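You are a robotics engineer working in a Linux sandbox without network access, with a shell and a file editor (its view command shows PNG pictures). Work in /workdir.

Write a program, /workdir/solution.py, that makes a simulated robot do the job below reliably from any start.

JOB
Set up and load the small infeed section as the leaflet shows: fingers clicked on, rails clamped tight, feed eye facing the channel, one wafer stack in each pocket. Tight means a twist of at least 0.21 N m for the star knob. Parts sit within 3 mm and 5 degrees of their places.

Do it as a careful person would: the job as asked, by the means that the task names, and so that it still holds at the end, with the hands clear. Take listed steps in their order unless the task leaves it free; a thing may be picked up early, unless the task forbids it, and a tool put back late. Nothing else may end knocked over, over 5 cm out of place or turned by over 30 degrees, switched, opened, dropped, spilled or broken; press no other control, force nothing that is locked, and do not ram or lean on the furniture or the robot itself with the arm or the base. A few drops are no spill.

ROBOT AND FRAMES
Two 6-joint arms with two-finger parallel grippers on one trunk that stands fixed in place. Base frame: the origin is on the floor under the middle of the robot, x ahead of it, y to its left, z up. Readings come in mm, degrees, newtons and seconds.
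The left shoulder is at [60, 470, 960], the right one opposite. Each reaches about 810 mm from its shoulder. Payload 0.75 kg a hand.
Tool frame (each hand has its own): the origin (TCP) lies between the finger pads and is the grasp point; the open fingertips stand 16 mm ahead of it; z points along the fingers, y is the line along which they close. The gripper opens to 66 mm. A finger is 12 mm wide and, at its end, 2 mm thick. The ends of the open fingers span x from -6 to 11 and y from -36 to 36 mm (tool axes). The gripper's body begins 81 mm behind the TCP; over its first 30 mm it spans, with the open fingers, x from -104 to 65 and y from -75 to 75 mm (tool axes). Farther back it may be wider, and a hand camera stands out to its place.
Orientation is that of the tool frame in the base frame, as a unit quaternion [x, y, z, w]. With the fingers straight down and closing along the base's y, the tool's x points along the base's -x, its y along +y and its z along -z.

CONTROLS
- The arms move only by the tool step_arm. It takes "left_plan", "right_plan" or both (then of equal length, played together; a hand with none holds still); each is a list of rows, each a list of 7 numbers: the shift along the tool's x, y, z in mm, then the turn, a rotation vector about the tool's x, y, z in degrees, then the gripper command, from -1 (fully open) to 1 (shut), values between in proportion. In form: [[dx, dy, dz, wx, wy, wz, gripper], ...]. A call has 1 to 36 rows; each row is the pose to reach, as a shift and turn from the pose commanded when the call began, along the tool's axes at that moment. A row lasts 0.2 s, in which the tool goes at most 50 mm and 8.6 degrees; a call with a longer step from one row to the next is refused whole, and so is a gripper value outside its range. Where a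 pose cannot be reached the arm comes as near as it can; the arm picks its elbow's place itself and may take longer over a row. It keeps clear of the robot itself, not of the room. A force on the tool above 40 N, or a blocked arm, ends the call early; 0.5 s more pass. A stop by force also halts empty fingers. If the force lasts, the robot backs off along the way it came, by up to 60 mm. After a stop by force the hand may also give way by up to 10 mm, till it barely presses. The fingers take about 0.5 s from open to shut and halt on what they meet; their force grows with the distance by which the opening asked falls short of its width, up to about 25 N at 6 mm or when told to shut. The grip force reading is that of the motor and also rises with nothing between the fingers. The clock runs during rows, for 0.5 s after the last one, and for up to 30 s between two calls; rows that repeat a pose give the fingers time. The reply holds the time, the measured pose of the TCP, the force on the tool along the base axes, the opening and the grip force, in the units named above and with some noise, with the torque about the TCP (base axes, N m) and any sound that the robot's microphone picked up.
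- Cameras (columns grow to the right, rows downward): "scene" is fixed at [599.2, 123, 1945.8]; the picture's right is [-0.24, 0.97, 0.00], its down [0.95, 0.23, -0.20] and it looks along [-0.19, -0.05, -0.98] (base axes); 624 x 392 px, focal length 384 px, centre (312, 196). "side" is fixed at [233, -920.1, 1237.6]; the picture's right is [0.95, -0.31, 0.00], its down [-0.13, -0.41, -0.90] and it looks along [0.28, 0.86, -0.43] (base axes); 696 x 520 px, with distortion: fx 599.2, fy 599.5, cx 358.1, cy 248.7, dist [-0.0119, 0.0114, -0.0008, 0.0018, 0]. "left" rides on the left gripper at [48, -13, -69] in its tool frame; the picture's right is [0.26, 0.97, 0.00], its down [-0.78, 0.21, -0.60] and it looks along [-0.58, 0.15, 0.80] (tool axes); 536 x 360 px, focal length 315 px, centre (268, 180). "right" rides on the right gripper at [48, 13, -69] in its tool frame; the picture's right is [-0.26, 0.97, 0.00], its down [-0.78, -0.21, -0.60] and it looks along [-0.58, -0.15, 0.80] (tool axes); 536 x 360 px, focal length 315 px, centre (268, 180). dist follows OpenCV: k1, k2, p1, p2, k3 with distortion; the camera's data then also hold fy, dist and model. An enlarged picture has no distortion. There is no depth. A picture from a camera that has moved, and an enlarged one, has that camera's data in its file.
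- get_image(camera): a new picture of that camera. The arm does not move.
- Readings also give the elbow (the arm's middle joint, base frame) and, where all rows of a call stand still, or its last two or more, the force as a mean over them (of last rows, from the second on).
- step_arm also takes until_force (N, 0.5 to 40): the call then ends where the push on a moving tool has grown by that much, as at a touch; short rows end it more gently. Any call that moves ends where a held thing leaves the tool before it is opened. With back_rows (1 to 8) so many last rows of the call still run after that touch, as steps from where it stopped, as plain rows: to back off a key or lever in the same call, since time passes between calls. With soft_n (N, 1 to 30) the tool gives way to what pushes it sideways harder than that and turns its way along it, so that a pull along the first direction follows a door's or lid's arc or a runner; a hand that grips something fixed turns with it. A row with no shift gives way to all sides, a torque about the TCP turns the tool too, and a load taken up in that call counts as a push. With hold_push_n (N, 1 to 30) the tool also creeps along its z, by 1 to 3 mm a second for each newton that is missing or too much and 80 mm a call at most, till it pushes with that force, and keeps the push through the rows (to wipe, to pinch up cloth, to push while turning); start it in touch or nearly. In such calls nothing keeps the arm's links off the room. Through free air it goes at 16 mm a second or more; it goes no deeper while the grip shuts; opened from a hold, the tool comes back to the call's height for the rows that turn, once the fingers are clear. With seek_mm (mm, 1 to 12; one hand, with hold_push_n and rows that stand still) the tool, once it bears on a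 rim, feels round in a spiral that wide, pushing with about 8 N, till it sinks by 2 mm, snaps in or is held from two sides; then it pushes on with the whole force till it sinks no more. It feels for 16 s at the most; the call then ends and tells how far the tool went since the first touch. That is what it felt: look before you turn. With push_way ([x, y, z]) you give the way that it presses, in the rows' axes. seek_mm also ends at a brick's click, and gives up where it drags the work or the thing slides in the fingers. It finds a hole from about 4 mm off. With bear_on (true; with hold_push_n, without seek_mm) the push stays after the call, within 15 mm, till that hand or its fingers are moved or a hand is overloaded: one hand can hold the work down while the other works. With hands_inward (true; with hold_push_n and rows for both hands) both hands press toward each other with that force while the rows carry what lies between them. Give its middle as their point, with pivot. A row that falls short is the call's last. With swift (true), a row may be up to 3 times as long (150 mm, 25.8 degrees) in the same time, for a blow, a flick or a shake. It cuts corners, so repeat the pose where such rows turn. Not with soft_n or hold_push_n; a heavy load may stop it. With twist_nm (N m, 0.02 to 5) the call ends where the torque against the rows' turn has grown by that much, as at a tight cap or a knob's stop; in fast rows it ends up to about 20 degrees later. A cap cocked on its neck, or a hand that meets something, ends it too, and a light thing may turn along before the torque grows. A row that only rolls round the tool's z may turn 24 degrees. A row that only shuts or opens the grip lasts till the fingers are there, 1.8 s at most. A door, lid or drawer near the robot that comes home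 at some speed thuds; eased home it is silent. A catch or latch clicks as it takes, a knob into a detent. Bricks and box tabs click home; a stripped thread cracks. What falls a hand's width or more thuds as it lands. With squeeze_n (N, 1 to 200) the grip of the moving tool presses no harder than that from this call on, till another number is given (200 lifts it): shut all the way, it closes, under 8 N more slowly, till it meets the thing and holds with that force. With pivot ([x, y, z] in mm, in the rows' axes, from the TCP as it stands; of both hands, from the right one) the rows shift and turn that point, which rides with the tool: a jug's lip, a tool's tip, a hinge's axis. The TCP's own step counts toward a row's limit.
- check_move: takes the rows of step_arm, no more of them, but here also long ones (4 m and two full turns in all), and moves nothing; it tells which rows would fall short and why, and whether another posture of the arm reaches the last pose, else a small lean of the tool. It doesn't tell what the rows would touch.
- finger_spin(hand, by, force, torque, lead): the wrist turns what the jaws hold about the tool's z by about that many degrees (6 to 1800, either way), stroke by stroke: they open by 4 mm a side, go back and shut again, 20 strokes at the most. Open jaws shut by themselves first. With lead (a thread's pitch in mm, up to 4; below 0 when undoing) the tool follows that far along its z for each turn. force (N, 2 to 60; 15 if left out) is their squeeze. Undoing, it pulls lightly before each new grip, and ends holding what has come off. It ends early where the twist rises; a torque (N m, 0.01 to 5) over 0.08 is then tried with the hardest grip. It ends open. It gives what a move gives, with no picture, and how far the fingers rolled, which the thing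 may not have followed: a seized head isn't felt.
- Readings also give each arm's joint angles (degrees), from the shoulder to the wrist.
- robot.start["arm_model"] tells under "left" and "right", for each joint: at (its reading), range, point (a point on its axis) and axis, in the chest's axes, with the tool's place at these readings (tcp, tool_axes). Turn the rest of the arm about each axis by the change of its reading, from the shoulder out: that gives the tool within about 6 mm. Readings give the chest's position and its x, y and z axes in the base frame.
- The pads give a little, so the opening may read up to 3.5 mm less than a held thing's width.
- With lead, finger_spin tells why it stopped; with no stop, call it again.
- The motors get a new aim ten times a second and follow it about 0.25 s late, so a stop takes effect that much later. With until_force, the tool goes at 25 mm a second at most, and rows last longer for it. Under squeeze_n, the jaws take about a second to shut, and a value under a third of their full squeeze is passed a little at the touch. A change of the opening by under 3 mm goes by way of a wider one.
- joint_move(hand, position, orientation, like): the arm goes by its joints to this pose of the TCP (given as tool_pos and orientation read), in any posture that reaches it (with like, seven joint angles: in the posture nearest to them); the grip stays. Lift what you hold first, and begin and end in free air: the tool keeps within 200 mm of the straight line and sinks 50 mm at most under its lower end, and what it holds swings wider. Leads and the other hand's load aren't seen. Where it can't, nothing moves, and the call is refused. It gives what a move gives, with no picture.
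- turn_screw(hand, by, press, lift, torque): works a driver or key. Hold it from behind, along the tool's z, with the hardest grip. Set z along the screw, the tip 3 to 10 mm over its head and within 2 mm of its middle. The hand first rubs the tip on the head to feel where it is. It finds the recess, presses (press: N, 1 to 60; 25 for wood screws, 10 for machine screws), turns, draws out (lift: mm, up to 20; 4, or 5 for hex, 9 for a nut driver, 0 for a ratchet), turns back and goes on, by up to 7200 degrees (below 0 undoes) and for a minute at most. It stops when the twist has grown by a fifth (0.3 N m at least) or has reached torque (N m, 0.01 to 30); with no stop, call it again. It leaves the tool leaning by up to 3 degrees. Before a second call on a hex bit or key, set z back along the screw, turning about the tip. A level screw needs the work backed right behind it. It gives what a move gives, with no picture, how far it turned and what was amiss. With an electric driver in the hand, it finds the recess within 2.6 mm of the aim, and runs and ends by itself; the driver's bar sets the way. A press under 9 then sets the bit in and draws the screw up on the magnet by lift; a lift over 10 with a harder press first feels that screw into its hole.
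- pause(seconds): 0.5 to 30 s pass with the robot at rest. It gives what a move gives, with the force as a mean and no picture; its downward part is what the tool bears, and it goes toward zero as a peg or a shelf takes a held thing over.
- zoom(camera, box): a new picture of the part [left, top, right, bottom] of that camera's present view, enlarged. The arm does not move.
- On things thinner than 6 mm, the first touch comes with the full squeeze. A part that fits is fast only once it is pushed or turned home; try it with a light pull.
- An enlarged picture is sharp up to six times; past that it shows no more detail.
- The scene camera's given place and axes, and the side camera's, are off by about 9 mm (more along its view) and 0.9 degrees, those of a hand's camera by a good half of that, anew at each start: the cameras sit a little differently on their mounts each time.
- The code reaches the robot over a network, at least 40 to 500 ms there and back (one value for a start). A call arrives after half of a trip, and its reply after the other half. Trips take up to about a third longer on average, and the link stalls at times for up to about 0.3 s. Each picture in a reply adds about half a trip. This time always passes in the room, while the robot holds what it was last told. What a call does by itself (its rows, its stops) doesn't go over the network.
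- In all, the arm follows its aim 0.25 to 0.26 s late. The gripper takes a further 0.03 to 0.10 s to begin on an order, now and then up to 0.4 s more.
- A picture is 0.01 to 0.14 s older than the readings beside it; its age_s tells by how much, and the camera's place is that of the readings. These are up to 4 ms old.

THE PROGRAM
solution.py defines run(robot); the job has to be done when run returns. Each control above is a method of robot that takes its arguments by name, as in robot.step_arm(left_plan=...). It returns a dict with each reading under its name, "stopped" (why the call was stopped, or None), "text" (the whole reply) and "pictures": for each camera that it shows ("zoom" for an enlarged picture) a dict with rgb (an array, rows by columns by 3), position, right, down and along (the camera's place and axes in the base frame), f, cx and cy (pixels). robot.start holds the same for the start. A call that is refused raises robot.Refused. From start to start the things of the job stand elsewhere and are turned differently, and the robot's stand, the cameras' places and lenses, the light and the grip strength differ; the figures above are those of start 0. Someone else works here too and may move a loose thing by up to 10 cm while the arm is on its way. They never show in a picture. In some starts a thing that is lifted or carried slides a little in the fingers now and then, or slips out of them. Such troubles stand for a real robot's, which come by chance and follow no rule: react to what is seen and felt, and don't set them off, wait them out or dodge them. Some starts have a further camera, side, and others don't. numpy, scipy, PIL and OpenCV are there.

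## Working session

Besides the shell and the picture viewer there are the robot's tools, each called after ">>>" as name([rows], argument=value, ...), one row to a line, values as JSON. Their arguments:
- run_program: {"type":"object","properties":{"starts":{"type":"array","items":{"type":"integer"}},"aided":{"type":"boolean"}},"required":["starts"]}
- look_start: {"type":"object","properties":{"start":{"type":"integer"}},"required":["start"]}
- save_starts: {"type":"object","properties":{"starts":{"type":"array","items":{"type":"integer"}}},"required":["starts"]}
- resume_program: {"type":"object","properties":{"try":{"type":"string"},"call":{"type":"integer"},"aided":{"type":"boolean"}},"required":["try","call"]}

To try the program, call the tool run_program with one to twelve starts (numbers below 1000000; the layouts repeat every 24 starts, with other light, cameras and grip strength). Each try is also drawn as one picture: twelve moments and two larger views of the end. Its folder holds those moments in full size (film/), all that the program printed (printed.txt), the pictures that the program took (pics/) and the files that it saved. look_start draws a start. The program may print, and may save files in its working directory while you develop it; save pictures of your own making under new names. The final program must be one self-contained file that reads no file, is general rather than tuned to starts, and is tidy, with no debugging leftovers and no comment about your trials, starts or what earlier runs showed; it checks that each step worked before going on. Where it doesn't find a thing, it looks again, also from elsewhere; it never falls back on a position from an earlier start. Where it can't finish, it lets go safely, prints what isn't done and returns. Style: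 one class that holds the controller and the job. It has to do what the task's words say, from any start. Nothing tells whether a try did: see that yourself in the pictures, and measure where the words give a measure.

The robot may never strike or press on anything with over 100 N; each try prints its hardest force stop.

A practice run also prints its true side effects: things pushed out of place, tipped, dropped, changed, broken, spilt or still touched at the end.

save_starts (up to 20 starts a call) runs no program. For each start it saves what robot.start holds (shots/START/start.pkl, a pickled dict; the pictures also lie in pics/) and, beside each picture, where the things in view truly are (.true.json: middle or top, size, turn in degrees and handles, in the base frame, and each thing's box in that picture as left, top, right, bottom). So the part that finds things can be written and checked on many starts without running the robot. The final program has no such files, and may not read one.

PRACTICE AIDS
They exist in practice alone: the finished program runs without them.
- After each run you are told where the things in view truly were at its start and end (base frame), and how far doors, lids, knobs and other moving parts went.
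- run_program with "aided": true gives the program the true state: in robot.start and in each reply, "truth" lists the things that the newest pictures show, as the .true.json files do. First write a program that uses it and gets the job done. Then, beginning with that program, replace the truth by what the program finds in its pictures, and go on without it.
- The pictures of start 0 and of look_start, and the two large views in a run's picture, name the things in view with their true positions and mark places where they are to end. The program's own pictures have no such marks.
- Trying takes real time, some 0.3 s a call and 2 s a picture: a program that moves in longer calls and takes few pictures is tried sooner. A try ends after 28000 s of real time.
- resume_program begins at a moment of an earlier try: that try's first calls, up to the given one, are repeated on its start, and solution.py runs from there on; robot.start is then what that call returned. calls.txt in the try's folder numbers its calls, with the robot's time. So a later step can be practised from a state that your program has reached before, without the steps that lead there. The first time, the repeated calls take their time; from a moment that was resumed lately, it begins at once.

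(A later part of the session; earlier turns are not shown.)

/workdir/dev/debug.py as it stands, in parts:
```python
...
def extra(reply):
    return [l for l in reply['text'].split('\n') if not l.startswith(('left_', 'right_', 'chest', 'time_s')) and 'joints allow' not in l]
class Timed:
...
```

```bash
cd /workdir && cat src/b2_parts.py src/d_control.py
```

```text
# ---------------------------------------------------------------------------- the bed and its parts

TABLE = 740.0
DECK = 45.6
PITCH = 78.0
STUDS = [(x, y) for x in (46.5, -46.5) for y in (156.0, -156.0)]
STUD_TOP = 73.6
THREAD = 1.25
KNOB_RISE = 7.9  # a knob that rests on its stud stands so much higher than a tight one
KNOB_OPENING = 42.0
SEATED, TIGHT = 0.22, 0.3  # N m at which a quick and a slow stroke on a knob end
RAIL_LANE = TABLE + 112  # the height at which a rail is carried
NOTCH = 360 / 14  # the jaws fit a knob again after this angle
POST = np.array([86.5, -39.1, 0.0])
PLATFORM = solid(box((-200, 180), 620, (800, 833)))
SHOULDERS = joined(*(solid(box(60, 60, (-130, 30)) + shoulder(hand)) for hand in HANDS))
FLIPS = [shift(), turn("x", 180), turn("y", 180), turn("z", 180)]
LENS = box((10.5, 10.5), 4.5, (2.5, 7.5))[:4]


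def peg(x, y, low, high, taper):
    return np.r_[box(x, y, (low, high - 2 * taper)), rectangle(x - taper, y - taper, high)]


def bed_shape():
    """The bed; its origin lies on the table under its middle, and the channel runs along y."""
    pieces = [solid(box(73, 254, (0, 29.7)), creases=False), solid(box(10.9, 14.8, (0, 63.4)) + POST),
              solid(peg(2.7, 4.95, 63.4, 71.7, 1.15) + POST)]
    pieces += [solid(drum(3.95, DECK - 2, STUD_TOP, stud, 16), creases=False) for stud in STUDS]
    for side in (-1, 1):
        pieces += [solid(box((8.5, 74.9), 259.9, (32.2, DECK)) * [side, 1, 1]),
                   solid(box(73, (252, 259.9), (0, 32.2)) * [1, side, 1])]
        pieces += [solid(box((70, 92.8), (197, 215), (0, 3.5)) * [side, end, 1], creases=False) for end in (-1, 1)]
    for y in PITCH * np.arange(-3, 4):
        pieces += [outline(rectangle(7.5, (y - 13, y + 13), 30.7), UP),
                   solid(peg(2.95, 2.95, 30.7, 38.6, 1.3) + [0, y, 0])]
    return joined(*pieces)


def knob_shape():
    angles = np.array([-1, -0.5, -0.25, 0, 0.25, 0.5, 1]) * np.pi / 7
    radii = np.array([12, 13.7, 14.7, 15.1, 14.7, 13.7, 12])
    lobe = np.r_[np.c_[radii * np.cos(angles), radii * np.sin(angles)], [[0, 0]]]
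    lobe = solid(np.array([[*point, z] for point in lobe for z in (2, 13)]), creases=False)
    lobe.edges = lobe.edges[np.minimum(lobe.edges[:, 0], lobe.edges[:, 3]) > 1]
    return joined(*(placed(lobe, turn("z", k * 360 / 7)) for k in range(7)), solid(drum(12.2, 2, 13), drawn=False),
                  solid(drum(9.15, -13, 3), creases=False))


def grip(at, yaw, tilt, width, cost=0.0, depth=8.0, askew=0.0):
    """A way to hold a part, in its frame: the pads meet at `at`, and the tool leans by `tilt` to point toward `yaw`."""
    pose = shift(*at) @ turn("z", yaw) @ turn("y", 180 - tilt) @ turn("x", askew) @ shift(-PAD[0], 0, -depth)
    return SimpleNamespace(pose=pose, width=width, cost=cost)


def across(length, width, yaw):
    """How far the jaws must open for a rectangle when the tool points toward `yaw`."""
    return length * abs(np.sin(yaw * RAD)) + width * abs(np.cos(yaw * RAD))


def eye_grips():
    """The eye is held by two faces, or across two corners where its post is only just within reach."""
    grips = []
    for yaw in (0, 90, 180, 270, *(side * 34 + 180 + off for side in (-1, 1) for off in range(-15, 16, 3))):
        cost = 0 if yaw % 90 == 0 else 5 + 0.2 * abs(abs(wrap(yaw, 180)) - 34)
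        grips += [grip((0, 0, height), yaw, tilt, across(18.8, 27.4, yaw), cost + (depth > 8), depth)
                  for tilt in (*range(-50, 40, 10), *range(40, 71, 3)) for height, depth in ((7, 8), (10, 10))]
    return grips + [grip((0, 0, 0), yaw, tilt, across(18.8, 27.4, yaw), 1)
                    for yaw in (0, 90, 180, 270) for tilt in (-135, -90, -45, 45, 90, 135, 180)]


def kind_of(name, shape, tint, rests=(), **traits):
    """A kind of part.

    `turns` leave it the same, `looks` leave its outline so, and `rests` are how it may lie if fallen. The
    `rough_grips` only serve to fetch it from an awkward spot. At `clear` mm over its place it touches nothing, and
    down to `seat` it slides freely.
    """
    corners = np.concatenate(shape.corners)
    usual = dict(face=shape, turns=FLIPS[:1], looks=traits.get("turns", FLIPS[:1]), yaws=range(0, 180, 15),
                 rough_grips=[], squeeze=200, clicks=False)
    return SimpleNamespace(
        name=name, shape=shape, tint=tint, points=skin([corners], 8), radius=np.linalg.norm(corners, axis=1).max(),
        rests=[shift(z=-apply(rest, corners)[:, 2].min()) @ rest for rest in (shift(), *rests)], **{**usual, **traits})


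BED = bed_shape()
BED_BULK = joined(solid(box(74.9, 259.9, (0, DECK))), solid(box(10.9, 14.8, (0, 63.4)) + POST))
PARTS_ROOM = solid(box(2000, 2000, (0, TABLE + 52)))  # what the parts may fill as long as they aren't found
LEAFLET_ROOM = solid(np.r_[rectangle((90, 400), 340, 0), rectangle((230, 400), 340, 270)])  # likewise, the leaflet
LEAFLET = kind_of("leaflet", placed(solid(box(1.5, 210.5, 149), rough=1.5), turn("y", 30)), "pale",
                  yaws=range(-12, 13, 2))
LEAFLET_STAND = solid(np.r_[rectangle((-82, 160), 218, -134), rectangle((74, 82), 218, 136)])
FINGER = kind_of(
    "finger", joined(solid(box(12, 7.5, (-24.4, -12.4)), 0.5), solid(box(5, 7.5, (-12.4, 24.4)), 1.0)), "pale",
    places=[shift(0, PITCH * k, 55.1) @ turn("z", 90) for k in (0, -1, 1, -2, 2, -3, 3)],
    grips=[grip((0, 0, height), yaw, tilt, across(10, 15, yaw), cost, depth) for yaw in (0, 90)
           for tilt in range(-60, 61, 5) for height, depth, cost in ((12, 8, 0), (17, 8, 1), (12, 11.5, 2))],
    rough_grips=[grip((0, 0, height), yaw, tilt, across(10, 15, yaw), 2 + 0.1 * abs(wrap(yaw, 90)), 11.5)
                 for yaw in range(0, 180, 10) for tilt in range(-60, 61, 4) for height in (14, 20)],
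    turns=FLIPS[::3], rests=[turn("x", 90), turn("x", -90), turn("y", 100.8), turn("y", -100.8)],
    clear=19, seat=3.5, clicks=True)
RAIL = kind_of(
    "rail", joined(solid(box(250, 20, 9)), *(outline(ring(4.8, 9, (x, 0)), UP) for x in (-156, 156))), "pale",
    places=[shift(x, 0, DECK + 9) @ turn("z", 90) for x in (46.5, -46.5)],
    grips=[grip((x, 0, 3.5), yaw, tilt, 40, 2 * abs(askew), askew=askew) for x in (195, 225, 242)
           for yaw in (0, 180) for tilt in range(-30, 61, 5) for askew in (-2.5, 0, 2.5)],
    yaws=np.arange(78, 103, 1.5), face=solid(box(250, 20, (8.8, 9)), creases=False), clear=33, seat=-0.5)
KNOB = kind_of(
    "knob", knob_shape(), "dark", places=[shift(*stud, DECK + 31) for stud in STUDS],
    grips=[grip((0, 0, 8), yaw, tilt, 29.5) for yaw in (90, 270)
           for tilt in (*range(-50, 61, 5), -150, -135, -120, -90, 90, 120, 135, 150, 180)],
    rough_grips=[grip((0, 0, 10), yaw, tilt, 30, 2, 11.5) for yaw in (90, 103, 270, 283) for tilt in range(-60, 61, 3)],
    turns=[turn("z", k * 360 / 7) for k in range(7)], yaws=range(0, 50, 10),
    rests=[turn("y", 180), turn("y", -90), turn("y", -71.5), turn("z", 180) @ turn("y", -90),
           turn("z", 180) @ turn("y", -71.5)], clear=KNOB_RISE + 6.5, seat=KNOB_RISE - 0.5)
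EYE = kind_of(
    "eye", solid(box(9.25, 13.7, 16.1), 1.0), "blue", places=[shift(*POST[:2], 79.5) @ turn("z", 180)],
    grips=eye_grips(), looks=FLIPS, rests=[turn("x", 90), turn("y", -90)],
    rough_grips=[grip((0, 0, 11), yaw, tilt, across(18.8, 27.4, yaw), 2 + 0.1 * abs(wrap(yaw, 90)), 11)
                 for yaw in range(0, 360, 10) for tilt in range(-60, 61, 4)], clear=13, seat=3.5, clicks=True)
STACK = kind_of(
    "stack", solid(drum(24, -25.7, 25.7)[:, [2, 0, 1]], creases=False, rough=0.6), "pale",
    places=[shift(0, PITCH * k, DECK + 22.6) @ turn("z", 90) for k in (0.5, -0.5, 1.5, -1.5, 2.5, -2.5)],
    grips=[grip((0, 0, 15), 90, 0, 52), grip((0, 0, 8), 90, 0, 52), grip((0, 0, 18), 90, 0, 52, 2, 11),
           *(grip((x, 0, 1), 0, tilt, 48.4, 1 + abs(x) / 8, 11) for tilt in range(-60, 61, 5) for x in (-8, 0, 8))],
    rough_grips=[*(grip((0, 0, 19), 90 + yaw, 0, 52 + 0.4 * abs(yaw) + 0.2 * abs(askew), 5, 11, askew)
                   for yaw in (-14, -7, 0, 7, 14) for askew in (-12, 0, 12)),
                 *(grip((x, 0, 3), yaw, tilt, 48.4 + 0.4 * abs(yaw), 3 + abs(yaw) / 5, 11)
                   for x in (-16, 0, 16) for yaw in (-15, 0, 15) for tilt in range(-60, 61, 5))],
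    turns=[flip @ turn("x", roll) for flip in FLIPS[::3] for roll in range(0, 360, 6)], rests=[turn("y", 90)],
    looks=FLIPS[::3], squeeze=5, clear=38, seat=0)
KINDS = [FINGER, RAIL, KNOB, EYE, STACK]


class Infeed:
    """The controller and the job."""

    def __init__(self, robot):
        self.robot = robot
        self.arms = [SimpleNamespace(name=hand, jaws=-1.0, errors=np.zeros(24), columns=slice(6 + 24 * k, 30 + 24 * k),
                                     way=np.zeros(6), sag=np.zeros(6), bias=np.zeros(3), aim_known=False, resting=False,
                                     part=None, grip=None, hold=None, wide=None, hues=[], hue=np.zeros(3))
                     for k, hand in enumerate(HANDS)]
        self.heard = []
        self.note(robot.start)
        for arm in self.arms:
            arm.aim = tool_pose(arm.name, arm.joints)
        self.error_sizes = np.r_[20, 20, 1, 0.05, 0.05, 2, ERROR_SIZES, ERROR_SIZES]
        self.doubt = np.diag(self.error_sizes ** 2)
        self.sightings, self.parts, self.lost = [], [], []
        self.bed = self.bed_guess = self.leaflet = self.front = None
        self.cleared = False
        self.ground = ground_of(solid(box(2000, 2000, (0, TABLE + 190))))

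    # ------------------------------------------------------------------------ readings

    def note(self, reply):
        self.reply = reply
        for line in reply["text"].splitlines():
            if "heard" in line:
                self.heard += re.findall(r"snap|click|pop|thud|crack", line)
        for arm in self.arms:
            joints = np.delete(reply[arm.name + "_joint angles"], 2)
            rates = joint_rates(arm.name, joints)[:3]
            rest = reply[arm.name + "_tool_pos"] + arm.bias - tool_pose(arm.name, joints)[:3, 3]
            arm.joints = joints + rates.T @ np.linalg.solve(rates @ rates.T + 5 * np.eye(3), rest)
            arm.opening = reply[arm.name + "_opening"]

    def true_joints(self, arm, joints):
        return joints + arm.errors[:6] + arm.errors[6:12] * weight_torques(arm.name, joints)

    def tool(self, arm, joints=None):
        """Where the tool truly is at these joint readings."""
        joints = self.true_joints(arm, arm.joints if joints is None else joints)
        return tool_pose(arm.name, joints) @ nudge(arm.errors[12:18])

    def mount(self, arm):
        return CAMERA_MOUNTS[arm.name] @ nudge(arm.errors[18:])

    def joints_at(self, arm, pose):
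        """The joint readings at which the tool truly has this pose."""
        joints = joints_for(arm.name, pose @ inverse(nudge(arm.errors[12:18]))) - arm.errors[:6]
        return joints - arm.errors[6:12] * weight_torques(arm.name, joints)

    # ------------------------------------------------------------------------ moving

    def play(self, plans, **options):
        """Sends each arm through its list of commanded poses; tells whether it got to the end."""
        moves = [list(map(between, [arm.aim, *aims], aims)) for arm, aims in plans]
        longest = np.array([48, 8.2]) * (3 if options.get("swift") else 1)
        sizes = np.linalg.norm(np.reshape(moves, (len(plans), -1, 2, 3)), axis=-1) / longest
        pieces = np.maximum(1, np.ceil(sizes.max((0, 2)))).astype(int)
        rows = [[start @ nudge(move * (k + 1) / count) for start, move, count in zip([arm.aim, *aims], steps, pieces)
                 for k in range(count)] for (arm, aims), steps in zip(plans, moves)]
        for first in range(0, len(rows[0]), 36):
            orders = {}
            for (arm, _), aims in zip(plans, rows):
                aims = aims[first:first + 36]
                orders[arm.name + "_plan"] = [[*between(arm.aim, aim).tolist(), arm.jaws] for aim in aims]
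                arm.aim = aims[-1]
            self.note(self.robot.step_arm(**orders, **options))
            stopped = self.reply["stopped"] or "out of reach" in self.reply["text"]
            for arm, _ in plans if stopped else ():
                arm.aim_known = False
                self.find_aim(arm)
            self.check_holds()
            if stopped:
                return False
        return True

    def aims_for(self, arm, path, force=(0, 0, 0)):
        """Commanded poses that lead the joints along the path in spite of sag and friction, pressing with `force`."""
        aims = []
        for before, joints in zip([arm.joints, *path], path):
            arm.way = np.clip(arm.way + (joints - before) / 0.05, -1, 1)
            sag, slack = dead_band(arm.name, joints)
            press = GIVE * (np.asarray(force) @ joint_rates(arm.name, joints)[:3]) / RAD / 1000
            aims.append(tool_pose(arm.name, joints - sag - arm.sag + arm.way * slack + press))
        return aims

    def follow(self, *paths, **options):
        """Moves each arm along its path of joint readings and leaves it at ease."""
        plans = []
        for arm, path in paths:
            aims = self.aims_for(arm, [*path, path[-1], path[-1]])
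            arm.way, arm.joints = np.zeros(6), path[-1]
            plans.append((arm, aims + self.aims_for(arm, path[-1:])))
        return self.play(plans, **options)

    def line(self, arm, start, goal, pace, length=None):
        """Joint readings along a straight way at `pace` mm a row, slowing down at its end."""
        move, count = between(start, goal), int((length or distance(start, goal)) / pace) + 1
        shares = np.r_[np.arange(1, count), count - 0.35, count] / count
        return [self.joints_at(arm, start @ nudge(move * share)) for share in shares]

    def glide(self, goals, pace):
        """Moves each arm straight to its goal, all in step."""
        length = max(distance(self.tool(arm), goal) for arm, goal in goals)
        return self.follow(*((arm, self.line(arm, self.tool(arm), goal, pace, length)) for arm, goal in goals))

    def settle(self, goals, within=(0.6, 0.6, 1.5)):
        """Corrects each tool's place until it is within so many mm of its goal along each base axis."""
        for attempt in range(4):
            if all(np.linalg.norm((goal - self.tool(arm))[:3, 3] / within) < 1 for arm, goal in goals):
                break
            paths = [(arm, [self.joints_at(arm, goal)]) for arm, goal in goals]
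            for arm, path in paths if attempt else ():
                arm.sag = arm.sag + 0.6 * np.clip(arm.joints - path[0], -0.3, 0.3)
            self.follow(*paths)

    def find_aim(self, arm):
        """After a call that ended early, a move by the joints makes the commanded pose known again."""
        if not arm.aim_known:
            arm.way = np.zeros(6)
            aim = self.aims_for(arm, [arm.joints])[0]
            self.note(self.robot.joint_move(
                hand=arm.name, position=aim[:3, 3].tolist(), like=np.insert(arm.joints, 2, 0).tolist(),
                orientation=Rotation.from_matrix(aim[:3, :3]).as_quat().tolist()))
            arm.aim, arm.aim_known = aim, True

    def set_jaws(self, arms, opening, rows=2, **options):
        """Sets the jaws' opening; with no rows they get there during the next move."""
        for arm in arms:
            arm.jaws = float(np.clip(1 - opening / 33, -1, 1))
        if rows:
            self.play([(arm, [arm.aim] * rows) for arm in arms], **options)

    def lack(self, arm, pose):
        """By how much the hand, with what it holds, would have to rise from this pose to keep each margin."""
        points = hand_points(arm.name, [arm.opening, 33 * (1 - arm.jaws)]).reshape(-1, 3)
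        if arm.part:
            points = np.r_[points, apply(arm.hold, arm.part.kind.points)]
        return lack(self.ground, apply(pose, points))

    def raised(self, arm, pose, margin):
        return shift(z=np.clip(self.lack(arm, pose)[MARGINS.index(margin)], 0, 90)) @ pose

    def way_to(self, arm, goal):
        """Joint readings that lead straight up, over all that stands about, and straight down to the goal."""
        here = self.tool(arm)
        ends = [self.raised(arm, pose, MARGINS[-1]) for pose in (here, goal)]
        first, last = (self.joints_at(arm, pose) for pose in ends)
        count = int(np.linalg.norm((last - first) * [1.6, 1.8, 1.5, 1, 1, 1]) / 8) + 1
        over, lifts = np.linspace(first, last, count + 1)[1:], np.zeros(count)
        for k in range(count - 1):
            while lifts[k] < 30 and self.lack(arm, self.tool(arm, over[k] - lifts[k] * np.eye(6)[1]))[-1] > 1:
                lifts[k] += 1
        over[:-1, 1] -= (lifts - 2.5 * abs(np.subtract.outer(range(count), range(count)))).max(1)[:-1]
        rise = self.line(arm, here, ends[0], 15) if ends[0][2, 3] > here[2, 3] + 2 else []
        return [*rise, *over, *self.line(arm, ends[1], goal, 12)]

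    def travel(self, arm, goal, alone=True):
        """Takes the tool to the goal; unless both hands are to work, the other one first goes to its rest."""
        for other in self.arms:
            if alone and other is not arm:
                self.rest(other)
        arm.resting, arm.sag = False, np.zeros(6)
        self.find_aim(arm)
        for _ in range(3):
            if self.follow((arm, self.way_to(arm, goal))):
                return
        raise RuntimeError(f"the {arm.name} arm is held up")

    def rest(self, arm, swing=0.0):
        if not arm.resting or swing:
            self.travel(arm, self.tool(arm, np.array([swing, -15, 100, 0, 90, 0])), alone=False)
            arm.resting = True

    # ------------------------------------------------------------------------ looking

    def look(self, arm, at=None, size=100.0):
        """A picture from the hand's camera, enlarged to show `size` mm round the point `at`."""
        if at is None:
            view = arm.wide = view_of(self.robot.get_image(camera=arm.name)["pictures"][arm.name])
        else:
            seen = apply(inverse(self.tool(arm) @ self.mount(arm)), at)
            half = arm.wide.size / 2 * np.clip(size * arm.wide.f / seen[2] / arm.wide.size[1], 1 / 6, 0.9)
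            middle = np.clip(pixels(arm.wide, seen), half, arm.wide.size - half)
            frame = np.r_[middle - half, middle + half].astype(int).tolist()
            view = view_of(self.robot.zoom(camera=arm.name, box=frame)["pictures"]["zoom"])
        view.joints = joints_for(arm.name, view.read @ inverse(CAMERA_MOUNTS[arm.name]))
        miss = (tool_pose(arm.name, view.joints) - tool_pose(arm.name, arm.joints))[:3, 3]
        arm.joints, arm.bias = view.joints, arm.bias + 0.15 * np.clip(miss, -1, 1)
        view.arm, view.hue, view.pose = arm, arm.hue, self.tool(arm) @ self.mount(arm)
        view.covered = silhouette(view, jaw_bodies(arm.opening), inverse(self.mount(arm)), 1.0)
        return view

    def expected(self, arm, joints):
        """The pose of the bed (or, with no joints, of the jaws) in the hand's camera, and its rates by the errors."""
        rates = np.zeros((6, len(self.error_sizes)))
        own = rates[:, arm.columns]
        if joints is None:
            own[:, 18:] = -adjoint(self.mount(arm))
            return inverse(self.mount(arm)), rates
        frames = [inverse(self.bed) @ frame for frame in link_frames(arm.name, self.true_joints(arm, joints))]
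        origins, axes = joint_lines(arm.name, frames)
        tool = frames[-1] @ nudge(arm.errors[12:18])
        camera = tool @ self.mount(arm)
        by_joint = np.r_[np.cross(origins, axes).T * RAD, axes.T]
        own[:] = -np.c_[by_joint, by_joint * weight_torques(arm.name, joints), adjoint(tool), adjoint(camera)]
        rates[:, :6] = np.eye(6)
        return inverse(camera), rates

    def learn(self, arm, joints, fit, blur):
        """Takes in one more sighting and works out the bed's pose and the arms' errors from all of them."""
        soften = np.linalg.inv(2 * np.eye(6) + fit.weight @ blur)
        self.sightings.append(SimpleNamespace(arm=arm, joints=joints, pose=fit.pose, weight=soften @ fit.weight,
                                              pull=soften @ fit.pull))
        for _ in range(3 if len(self.sightings) < 24 else 1):
            weight = np.diag(self.error_sizes ** -2.0)
            pull = -weight @ np.concatenate([between(self.bed_guess, self.bed), *(a.errors for a in self.arms)])
            for seen in self.sightings:
                pose, rates = self.expected(seen.arm, seen.joints)
                tug = seen.pull - seen.weight @ between(seen.pose, pose)
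                seen.misfit = tug @ np.linalg.solve(seen.weight + 0.01 * np.eye(6), tug)
                trust = 1 / np.sqrt(1 + seen.misfit / 20)
                weight += trust * rates.T @ seen.weight @ rates
                pull += trust * rates.T @ tug
            self.doubt = np.linalg.inv(weight)
            change = self.doubt @ pull
            self.bed = self.bed @ nudge(change[:6])
            for each in self.arms:
                each.errors = each.errors + change[each.columns]

    def sight_jaws(self, arm):
        view = self.look(arm)
        view.covered[:] = 0
        guess, rates = self.expected(arm, None)
        fit = search(view, jaw_lines(arm.opening), guess, rates @ self.doubt @ rates.T + spread(0.5, 0.1))
        if fit.support > 0.6:
            self.learn(arm, None, fit, spread(0.1, 0.1))

    def sight_bed(self, view):
        """Learns from what the picture shows of the bed; tells whether the bed was there."""
        arm = view.arm
        parts = [(part, part.pose) for part in self.parts]
        if arm.part:
            parts.append((arm.part, self.tool(arm) @ arm.hold))
        bodies = [apply(pose, np.concatenate(part.kind.shape.corners)) for part, pose in parts]
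        view = copy.copy(view)
        view.covered = view.covered | silhouette(view, bodies, inverse(view.pose), 3.0)
        guess, rates = self.expected(arm, view.joints)
        blur = spread(0.5, 0.15, inverse(guess))
        fit = search(view, BED, guess, rates @ self.doubt @ rates.T + 4 * blur)
        seen = fit.support > 0.5 and fit.count > 60
        if seen:
            self.learn(arm, view.joints, fit, blur)
        return seen

    def sight_table(self, view):
        """Notes the hue that the table round the bed has in this camera."""
        points = grid(self.bed[:3, 3], (200, 450), 20).reshape(-1, 3)
        uv = pixels(view, apply(inverse(view.pose), points[shown(view, points, placed(BED_BULK, self.bed).planes)]))
        tones = np.log(np.array([lookup(view.rgb[..., k], uv) for k in range(3)]).T + 12)
        view.arm.hues += [tone - tone[1] for tone in tones if tone[2] > tone[0] + 0.05]
        if view.arm.hues:
            view.arm.hue = np.median(view.arm.hues, axis=0).astype(np.float32)

    def viewpoints(self, arm, target, away, lowest=865):
        """Free tool poses from which the hand's camera looks at the target past the jaws."""
        spot = apply(self.mount(arm), away * unit(np.array([0, -0.27, 1])))
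        outward = heading(target - shoulder(arm.name))
        turns = (turn("z", outward + swing) @ turn("y", 180 - tilt) @ turn("z", roll)
                 for swing, tilt, roll in itertools.product((-45, 0, 45), (-25, -10, 15, 35), range(-150, 151, 30)))
        poses = np.array([pose_of(target - axes[:3, :3] @ spot, axes) for axes in turns])
        joints = joints_for(arm.name, poses) - arm.errors[:6]
        return [pose for pose in poses[(joint_room(joints) > 6) & (abs(joints[:, 3]) < 80)]
                if pose[2, 3] > lowest and self.lack(arm, pose)[-1] < -10]

    def calibrate(self, arm):
        """Looks at the jaws, and at the bed from the poses that tell most of the arm's errors; gives the good views."""
        def gain(pose):
            bed, rates = self.expected(arm, self.joints_at(arm, pose))
            return np.linalg.slogdet(spread(0.7, 0.2, inverse(bed)) + rates @ self.doubt @ rates.T)[1]

        for opening in (24, 66):
            self.set_jaws([arm], opening)
            self.sight_jaws(arm)
        views, tried = [], []
        while len(views) < 6 and len(tried) < 3 + 2 * len(views):
            target = apply(self.bed, [0, -HANDS[arm.name] * (190, 110)[len(views) % 2], DECK])
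            poses = self.viewpoints(arm, target, (330, 260, 230, 200)[min(len(views), 3)], 865 if views else 930)
            tried.append(max(poses, key=lambda pose: gain(pose) - 50 * is_near(pose, tried)))
            self.travel(arm, tried[-1])
            view = self.look(arm)
            if self.sight_bed(view):
                views.append(view)
        return views
```

```bash
cd /workdir && sed -i "s/and 'joints allow' not in l\]/and 'joints allow' not in l and not l.startswith('stops so far')]/" dev/debug.py && for s in 7; do grep -v "\['stops so far: [0-9]*, the hardest at [0-9]* N'\]" runs/021_start$s/out.txt | sed -n '/^bed /,$p' | cut -c1-200 ; done
```

```text
bed [86 226] [555.7  34.  740. ] yaw 0.6 tilt 0.0 leaflet [188.36 -67.14  -0.19] [array([-1.73, -0.5 ,  0.45,  3.39,  0.31, -0.51]), array([ 0.16,  0.17, -0.28,  0.92, -0.95,  0.87])]
CHECKPOINT ['2 x finger not in place', '2 x rail not in place', '1 x knob not in place', '1 x eye not in place', '2 x stack not in place'] 86 225.8
 ROUTE [86 226] stack [687. -55. 764.] right tilt 49 head 16 w 54.4 -> None [ 526. -436.  764.] tilt 27 head -15 [11.5   3.49]
   locate v031 r stack True merit 0.78 sup 0.78 n 116 [687.3 -58.4 763.7] yaw -72.2 tilt 48.0 moved [ 0.1 -3.1 -0.4] TRUE d [ 2.3  4.6 -0.3] -0.2 t0  
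  take [93 251] [(52.4, 4.0, array([-0.3, -0.2, -0.4,  0. ,  0. , -0.3]))]
  lower [96 263] True (array([ 0.3, -0.1, 12.9]), -1.2) -> (array([ 0.9, -0.3,  0.7]), -1.8)
   locate v032 r stack True merit 0.91 sup 0.92 n 199 [ 529.3 -436.6  764.2] yaw -105.3 tilt 24.0 moved [ 3.5 -0.6  0.2] TRUE d [5.3 3.4 0.2] 0.7 t75  
CHECKPOINT ['2 x finger not in place', '2 x rail not in place', '1 x knob not in place', '1 x eye not in place', '2 x stack not in place'] 100 269.6
 ROUTE [100 270] finger [413. 556. 764.] left tilt 40 head 51 w 10.0 -> 0 [556.  34. 795.] tilt 40 head -179 [0.18 1.36]
   locate v033 l finger True merit 0.88 sup 0.89 n 331 [413.5 555.6 764.7] yaw -39.5 tilt 0.3 moved [ 0.2 -0.1  0.2] TRUE d [-4.5  2.6  0.7] 0.5 t0  
  take [108 297] [(9.0, 30.1, array([-0.1,  0.2,  0.6,  0. ,  0. ,  0.1]))]
   held v034 9.0 0.73 [ 0.1  0.  -0.3 -0.2 -0.4 -0.1] 0.73 [ 0.5 -0.1 -1.2 -0.3 -0.1 -0. ] TRUE d [ 2.2  3.4 -0.7] 0.5 t0
   bed v035 True 0.87 123 local [-0.55 -0.42 -0.4 ] learnt [-0.32 -0.14 -0.19]
  lower [116 320] True (array([ 0. ,  0.2, 17.7]), -2.0) -> (array([-0.2, -0.2,  5.5]), -1.3)
   ! [119 324] ['heard: snap']
  click [119 324] True 3 (array([ 0. , -0.5, -0. ]), 5.6)
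   locate v036 l finger True merit 0.82 sup 0.82 n 319 [556.5  33.4 795.2] yaw 90.9 tilt 0.1 moved [ 0.8 -0.5  0.1] TRUE d [1.5 3.4 0.2] 0.9 t0  OFF [-0.5 -0.8  0.1] yaw 0.3 tilt 0.1
CHECKPOINT ['1 x finger not in place', '2 x rail not in place', '1 x knob not in place', '1 x eye not in place', '2 x stack not in place'] 123 331.6
 ROUTE [123 332] finger [328. 366. 764.] left tilt 35 head -18 w 15.0 -> None [514. -27. 810.] tilt 35 head 150 [0.6  0.69]
   locate v037 l finger True merit 0.83 sup 0.83 n 323 [329.  365.4 764.7] yaw -18.4 tilt 0.0 moved [ 1.  -0.5  0.2] TRUE d [-2.   1.4  0.7] 0.6 t0  
  take [130 354] [(14.0, 29.8, array([ 0.2,  0.4,  0. ,  0. , -0.1,  0. ]))]
  lower [134 370] True (array([-0.7,  1. ,  8.9]), -3.0) -> (array([0.3, 1.3, 0.7]), -1.4)
 ROUTE [136 374] finger [514. -27. 810.] right tilt 35 head 60 w 10.0 -> 1 [557. -44. 795.] tilt 35 head 1 [0.14 0.98]
   locate v038 r finger True merit 0.90 sup 0.90 n 384 [513.9 -24.5 810.1] yaw -30.4 tilt 0.2 moved [-0.4  2.   0.1] TRUE d [1.9 3.5 0.1] 0.6 t0  
  take [147 404] [(9.0, 30.1, array([-0.9, -0.1,  0.4,  0. , -0.2, -0.2]))]
   held v039 9.0 0.87 [ 0.1  0.  -0.1  0.3  0.1  0.7] 0.91 [-0.7 -0.1  0.6  0.1  2.1  1. ] TRUE d [ 2.2  3.9 -0. ] 0.8 t0
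   bed v040 True 0.86 191 local [-0.4   0.26  0.51] learnt [-0.11  0.16  0.25]
  lower [155 421] False (array([-0.5,  0.7, 18. ]), -2.1) -> (array([ 1. ,  1.2, 15.3]), -1.4)
   held v041 9.0 0.91 [ 0.3  0.   0.1  0.3 -0.7  0. ] 0.91 [-0.8 -0.2  0.7 -0.1  2.   0.1] TRUE d [ 1.2  4.4 -0.1] 0.4 t0
   bed v042 True 0.88 192 local [-0.1   0.02 -0.26] learnt [-0.03  0.02 -0.09]
  lower [164 436] True (array([ 0.1,  0.2, 19.4]), -2.0) -> (array([0. , 0.4, 3.9]), -1.6)
   ! [166 438] ['heard: snap']
  click [166 438] True 2 (array([ 0.2, -0.2,  0.1]), 5.6)
   locate v043 r finger True merit 0.79 sup 0.79 n 275 [556.2 -43.7 795.6] yaw -89.8 tilt 0.1 moved [-0.2  0.4  0.4] TRUE d [1.2 4.3 0.6] -0.8 t0  OFF [0.4 0.2 0.4] yaw 179.6 tilt 0.1
CHECKPOINT ['2 x rail not in place', '1 x knob not in place', '1 x eye not in place', '2 x stack not in place'] 170 446.0
   locate v044 l rail True merit 0.75 sup 0.75 n 184 [354.4 -15.6 748.8] yaw 90.6 tilt 0.1 moved [-0.1 -0.8  0. ] TRUE d [ 1.4  0.4 -0.2] 0.6 t0  
   locate v045 r rail True merit 0.64 sup 0.64 n 117 [353.9 -13.7 749.1] yaw 90.4 tilt 0.1 moved [-0.5  1.9  0.3] TRUE d [0.9 2.3 0.1] 0.4 t0  
  take [188 490] [(39.8, 30.4, array([-3.3, -0. , -0.5, -0.3, -0. , -0.6])), (39.8, 29.6, array([-0.6, -0. ,  0.3,  0. , -0. ,  0.1]))]
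   ! [189 493] ['stopped in row 10 (left hand): the held thing left the tool; the commanded pose is now the measured one']
#### PRINT Trying again: a rail slipped out of the left hand
CHECKPOINT ['2 x rail not in place', '1 x knob not in place', '1 x eye not in place', '2 x stack not in place'] 191 494.9
  lower [196 507] True (array([-0.2, -0.4, 11.8]), -3.3) -> (array([-0.2,  0.4,  0.5]), -0.6)
   locate v046 l rail True merit 0.79 sup 0.80 n 182 [352.3 -16.9 749.5] yaw 91.1 tilt 0.1 moved [-1.6 -3.2  0.3] TRUE d [ 2.3 -0.9  0.5] 1.1 t0  
   locate v047 r rail True merit 0.65 sup 0.65 n 113 [351.8 -13.3 749.6] yaw 90.8 tilt 0.1 moved [-0.5  3.6  0.1] TRUE d [1.8 2.7 0.6] 0.8 t0  
  take [216 556] [(39.8, 30.5, array([-3.8, -0.6, -0.7, -0.2, -0.1, -0.2])), (39.8, 29.6, array([ 0.4, -0.1, -0.4,  0. ,  0. , -0.2]))]
   held v048 39.8 0.84 [ 1.9  0.2  0.  -0.5  1.   0.1] 0.86 [ 2.4  0.1 -0.7 -1.2  1.5  0. ] TRUE d [ 1.6  3.5 -3.1] 0.4 t1
   bed v049 True 0.82 266 local [-0.27  0.34 -0.3 ] learnt [-0.12  0.16 -0.09]
   held v050 39.8 0.97 [ 0.3 -0.1  0.2 -0.1  0.1  0.2] 0.97 [ 0.3 -0.   0.2 -0.3  0.1  0.1] TRUE d [ 1.   4.7 -0.1] 0.5 t1
   bed v051 True 0.90 156 local [ 0.16 -0.14 -0.49] learnt [-0.02 -0.11 -0.18]
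  lower [231 588] True (array([ 0.1, -0.3, 35.5]), -5.8) (array([-0.2,  0.8, 32.3]), -1.3) -> (array([ 0.6, -1. , -0.2]), -2.6) (array([-0.4, -0.2,  1.1]), -1.0)
   locate v052 l rail True merit 0.77 sup 0.77 n 136 [602.9  33.7 794.5] yaw 90.5 tilt 0.1 moved [ 0.5 -0.7 -0.1] TRUE d [ 1.9  3.7 -0.5] 0.5 t0  OFF [-0.7 -0.5 -0.1] yaw 0.0 tilt 0.0
   locate v053 r rail True merit 0.99 sup 0.99 n 114 [602.9  34.4 794.6] yaw 90.3 tilt 0.1 moved [-0.   0.7  0.1] TRUE d [ 1.9  4.4 -0.4] 0.3 t0  OFF [ 0.1 -0.5 -0. ] yaw -0.2 tilt 0.1
CHECKPOINT ['1 x rail not in place', '1 x knob not in place', '1 x eye not in place', '2 x stack not in place'] 237 596.8
   locate v054 l rail True merit 0.87 sup 0.87 n 107 [410.4  28.8 749.6] yaw 90.6 tilt 0.1 moved [ 0.4 -0.   0.7] TRUE d [1.4 2.8 0.6] 0.6 t0  
   locate v055 r rail True merit 0.94 sup 0.94 n 108 [409.9  28.6 749.4] yaw 90.5 tilt 0.1 moved [-0.4 -0.2 -0.2] TRUE d [0.9 2.6 0.4] 0.5 t0  
  take [255 645] [(39.8, 30.3, array([ 0. ,  0.8, -1.2, -0.1, -0.1, -0. ])), (39.8, 30.7, array([-0.5, -1.4, -0.6,  0.3, -0.2,  0.4]))]
   held v056 39.8 0.62 [ 0.5  0.   0.5  0.   0.7 -0.1] 0.67 [-0.1  0.   0.3  0.2 -2.  -0.3] TRUE d [ 1.5  4.5 -1.2] 0.7 t0
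   bed v057 True 0.84 167 local [-0.19  0.32  0.02] learnt [-0.05  0.08  0.01]
   held v058 39.8 0.87 [-0.  -0.1 -0.1  0.  -0.1 -0.3] 0.88 [-0.1 -0.1 -0.   0.3 -0.2 -0.3] TRUE d [1.3 3.3 0.3] 0.7 t0
   bed v059 True 0.91 110 local [-0.07  0.06 -0.24] learnt [-0.06  0.01 -0.07]
  lower [267 668] True (array([ 0.1,  1. , 32.6]), -0.2) (array([ 1. , -0. , 33.7]), -1.8) -> (array([0.2, 1. , 0.7]), 3.7) (array([0.4, 0. , 0.5]), -2.0)
   locate v060 l rail True merit 0.77 sup 0.77 n 92 [509.6  31.2 794.9] yaw 90.6 tilt 0.0 moved [ 0.2 -2.4  0.2] TRUE d [ 0.6  1.2 -0.1] 0.6 t0  OFF [-2.4 -0.1  0.2] yaw 0.0 tilt 0.0
   locate v061 r rail True merit 0.82 sup 0.82 n 99 [509.4  32.9 794.9] yaw 90.6 tilt 0.0 moved [-0.2  1.7 -0. ] TRUE d [ 0.4  2.9 -0.1] 0.6 t0  OFF [-0.7  0.   0.2] yaw 0.0 tilt 0.0
CHECKPOINT ['1 x knob not in place', '1 x eye not in place', '2 x stack not in place'] 273 678.3
 ROUTE [273 678] knob [479. 477. 753.] left tilt 10 head -6 w 29.5 -> 0 [601. 190. 817.] tilt 10 head 39 [0.41 1.93]
   locate v062 l knob True merit 0.87 sup 0.89 n 214 [478.3 480.5 753. ] yaw -96.6 tilt 0.1 moved [-0.9  3.1  0. ]   
  take [284 706] [(28.6, 30.0, array([ 0.9, -0. , -0.1,  0. ,  0.3, -0.1]))]
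   held v063 28.6 0.90 [ 0.1  0.7 -1.  -0.3 -0.1  0.1] 0.91 [ 0.2  0.6 -1.2 -0.5 -0.2  0.1] 
   bed v064 True 0.77 196 local [0.04 0.11 0.67] learnt [0.01 0.17 0.15]
  lower [292 725] True (array([-0.2,  1. , 18.8]), -2.2) -> (array([ 0.6, -0.8,  7.7]), -2.8)
   swing [293 731] 0..103 -> 103 pace 7.0 z 83.9 [-0.1  0.5 -1.1] 28.6 30.1 -0.07
   locate v065 l knob True merit 0.86 sup 0.86 n 222 [601.4 190.4 823.1] yaw -153.3 tilt 0.1 moved [ 0.4 -0.  -0.4]   OFF [ 0.4 -0.   6.6] yaw -153.9 tilt 0.2
CHECKPOINT ['1 x eye not in place', '2 x stack not in place', '1 x knob not tight'] 297 737.4
   locate v066 l knob True merit 0.86 sup 0.86 n 258 [601.4 190.5 823.1] yaw -50.9 tilt 0.2 moved [-0.   0.1 -0.1]   OFF [0.3 0.  6.6] yaw -51.4 tilt 0.2
   swing [307 762] 13..154 -> 154 pace 12.3 z 83.1 [0.1 0.2 3.5] 29.1 14.1 0.22
   swing [311 774] 0..154 -> 154 pace 12.3 z 82.5 [ 0.4 -0.1  2.4] 29.1 14.4 -0.14
   swing [315 786] 0..154 -> 154 pace 12.3 z 82.0 [ 0.  -0.6  3.3] 29.1 14.9 -0.11
   swing [319 798] 0..154 -> 154 pace 12.3 z 81.4 [ 0.6 -0.1  7.5] 29.1 15.0 -0.09
   swing [323 810] 0..154 -> 154 pace 12.3 z 80.9 [ 0.2 -0.7  3.8] 29.1 14.4 -0.15
   swing [327 821] 0..154 -> 154 pace 12.3 z 80.4 [ 0.4  0.1 -4. ] 29.1 17.3 0.17
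   swing [331 832] 0..154 -> 154 pace 12.3 z 79.8 [ 0.5  0.1 -0.8] 29.4 17.4 -0.17
   swing [335 842] 0..154 -> 154 pace 12.3 z 79.3 [ 0.4 -0.7  4.3] 29.4 17.7 0.07
   swing [339 854] 0..154 -> 154 pace 12.3 z 78.8 [ 0.7  0.3 -3. ] 29.4 18.1 -0.15
   swing [343 867] 0..154 -> 154 pace 12.3 z 78.2 [ 0.6 -0.   8.1] 29.4 17.1 -0.14
   swing [347 879] 0..154 -> 154 pace 12.3 z 77.7 [ 0.5 -0.   4.4] 29.4 17.7 -0.03
   swing [351 889] 0..154 -> 154 pace 12.3 z 77.2 [ 0.9  0.8 -1.6] 29.4 17.6 -0.18
   swing [355 901] 0..154 -> 154 pace 12.3 z 76.6 [ 0.4 -1.   5.4] 29.1 17.9 -0.17
   swing [359 914] 0..154 -> 154 pace 12.3 z 76.5 [ 1.8  3.6 -1. ] 29.1 17.3 0.05
   swing [363 927] 0..154 -> 154 pace 12.3 z 76.5 [-1.1 -9.2  4.4] 28.8 16.3 0.39
   ! [367 935] ['stops so far: 1, the hardest at 40 N', 'stopped in row 3 (left hand): the force on the tool passed its limit at 40 N (the readings are from after the stop); the commanded pose is now 
   swing [368 936] 0..154 -> 27 pace 12.3 z 76.5 [ 4.   1.5 -4.8] 28.6 16.1 0.23
   ! [372 942] ['stops so far: 1, the hardest at 40 N', 'stopped in row 3 (left hand): the torque grew by the amount asked; the commanded pose is now the measured one']
   swing [373 943] 27..154 -> 28 pace 2.5 z 76.5 [ 0.8 -0.3  3.8] 29.1 29.5 0.14
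   ! [377 949] ['stops so far: 1, the hardest at 40 N', 'stopped in row 3 (left hand): the torque grew by the amount asked; the commanded pose is now the measured one']
   swing [378 950] 28..154 -> 30 pace 2.5 z 76.5 [ 0.8 -0.4  3. ] 29.1 29.8 0.15
   locate v067 l knob True merit 0.81 sup 0.81 n 215 [601.5 190.5 815.7] yaw 129.0 tilt 0.2 moved [ 0.5  0.  -0.6]   OFF [ 0.5  0.  -0.7] yaw 128.5 tilt 0.1
CHECKPOINT ['1 x eye not in place', '2 x stack not in place'] 382 956.2
 ROUTE [382 956] eye [592. 386. 756.] left tilt 55 head -97 w 32.8 -> 0 [643.  -4. 820.] tilt 55 head -24 [7.22 8.55]
   locate v068 l eye True merit 0.83 sup 0.90 n 336 [595.1 388.4 756.1] yaw 106.6 tilt 0.2 moved [ 2.7  2.6 -0.2]  [ 2.41 -0.05  0.    0.  ] 
  take [389 982] [(32.2, 30.1, array([-0.5,  0.5, -0.8, -0.1,  0.2,  0. ]))]
   held v069 32.2 0.91 [ 0.1  0.2  0.9  0.3  0.8 -0.3] 0.86 [-0.1  0.5  1.4  0.5  1.  -0.6] 
   bed v070 False 0.67 60 local [-0.11  0.07  1.  ] learnt [0. 0. 0.]
  lower [398 1002] True (array([-1.4,  0.5,  9.4]), -0.7) -> (array([0.5, 0.5, 5.8]), -2.1)
   ! [401 1006] ['heard: snap', 'stops so far: 1, the hardest at 40 N']
  click [401 1006] True 3 (array([-0.1,  0.4, -0.4]), 4.1)
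   locate v071 l eye True merit 0.58 sup 0.83 n 330 [642.2  -3.4 819.6] yaw -179.9 tilt 0.1 moved [-0.7  0.9  0. ]  [3.81 0.35 0.   0.  ] OFF [ 0.7 -0.9  0. ] yaw -0.5 tilt 0.1
CHECKPOINT ['2 x stack not in place'] 405 1013.5
 ROUTE [405 1014] stack [ 322. -404.  764.] right tilt 12 head -18 w 52.0 -> None [376.  24. 764.] tilt 12 head 90 [0.02 0.04]
   locate v072 r stack True merit 0.91 sup 0.93 n 215 [ 322.5 -402.5  764.5] yaw -107.6 tilt 12.0 moved [1.  1.5 0.4] TRUE d [4.5 2.5 0.5] -1.6 t0  
  take [412 1042] [(51.0, 3.6, array([-0.2,  0.1,  0.5,  0. , -0.1,  0. ]))]
  lower [415 1053] True (array([-1.8,  0.3, 12.8]), -1.2) -> (array([-0.3,  0.5, -0.7]), -2.1)
 ROUTE [417 1058] stack [376.  24. 764.] left tilt 0 head -90 w 52.0 -> 0 [556.  73. 808.] tilt 24 head 1 [1.03 4.63]
   locate v073 l stack True merit 0.69 sup 0.81 n 192 [376.7  20.4 764.3] yaw -177.6 tilt 0.0 moved [ 0.6 -3.5  0.3] TRUE d [ 1.7 -0.6  0.3] 1.4 t30  
  take [425 1083] [(50.4, 5.9, array([ 0.6, -0.8, -1.2,  0.2, -0.1, -0.4]))]
   held v074 50.4 0.84 [ 0.4 -0.   0.3  0.   0.3  0.6] 0.85 [2.4 0.2 4.1 1.1 3.7 0. ] TRUE d [1.1 4.1 1.6] -0.1 t6
   bed v075 True 0.79 190 local [-0.12 -0.04  0.23] learnt [-0.01  0.01  0.02]
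  lower [433 1101] True (array([ 0.3, -0.3, 38. ]), -0.4) -> (array([ 0.9, -0.6,  1.1]), -0.9)
   locate v076 l stack True merit 0.92 sup 0.92 n 178 [556.4  73.  808.6] yaw -88.8 tilt 24.0 moved [0.8 0.  0.4] TRUE d [1.4 4.  0.6] 1.2 t4  OFF [ 0.  -0.8  0.4] yaw -179.3 tilt 24.0
CHECKPOINT ['1 x stack not in place'] 437 1107.5
 ROUTE [437 1108] stack [ 545. -318.  764.] right tilt 6 head 45 w 52.0 -> 1 [556.  -5. 808.] tilt 72 head -179 [1.02 7.55]
   locate v077 r stack True merit 0.88 sup 0.90 n 196 [ 546.1 -318.   764.3] yaw -45.9 tilt 6.0 moved [ 0.7 -0.1  0.1] TRUE d [3.1 4.  0.3] 3.1 t0  
  take [449 1140] [(50.7, 6.3, array([ 0.5, -0.1,  0.1,  0.1,  0.2,  0. ]))]
   held v078 50.7 0.88 [-0.9  0.1  0.5 -0.3 -0.5  0.1] 0.92 [-0.9  0.   1.2 -1.8 -1.7 -1.2] TRUE d [ 2.1  2.8 -0.3] 1.4 t66
   bed v079 False 1.00 27 local [ 0.03 -0.03  0.16] learnt [0. 0. 0.]
  lower [460 1165] True (array([ 0.2, -0.3, 38.2]), -1.5) -> (array([ 0.4, -0.5,  0.3]), 1.9)
   locate v080 r stack True merit 0.94 sup 0.94 n 135 [557.5  -4.8 808.4] yaw 90.0 tilt 72.0 moved [1.1 0.3 0.1] TRUE d [2.5 3.2 0.4] -0.0 t66  OFF [ 0.3 -1.1  0.1] yaw -0.6 tilt 72.0
({'joint_move': (7, 8), 'step_arm': (359, 895), 'get_image': (38, 36), 'zoom': (61, 51)}, 1073, 84) [465 1181]
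16:48:45 []
```

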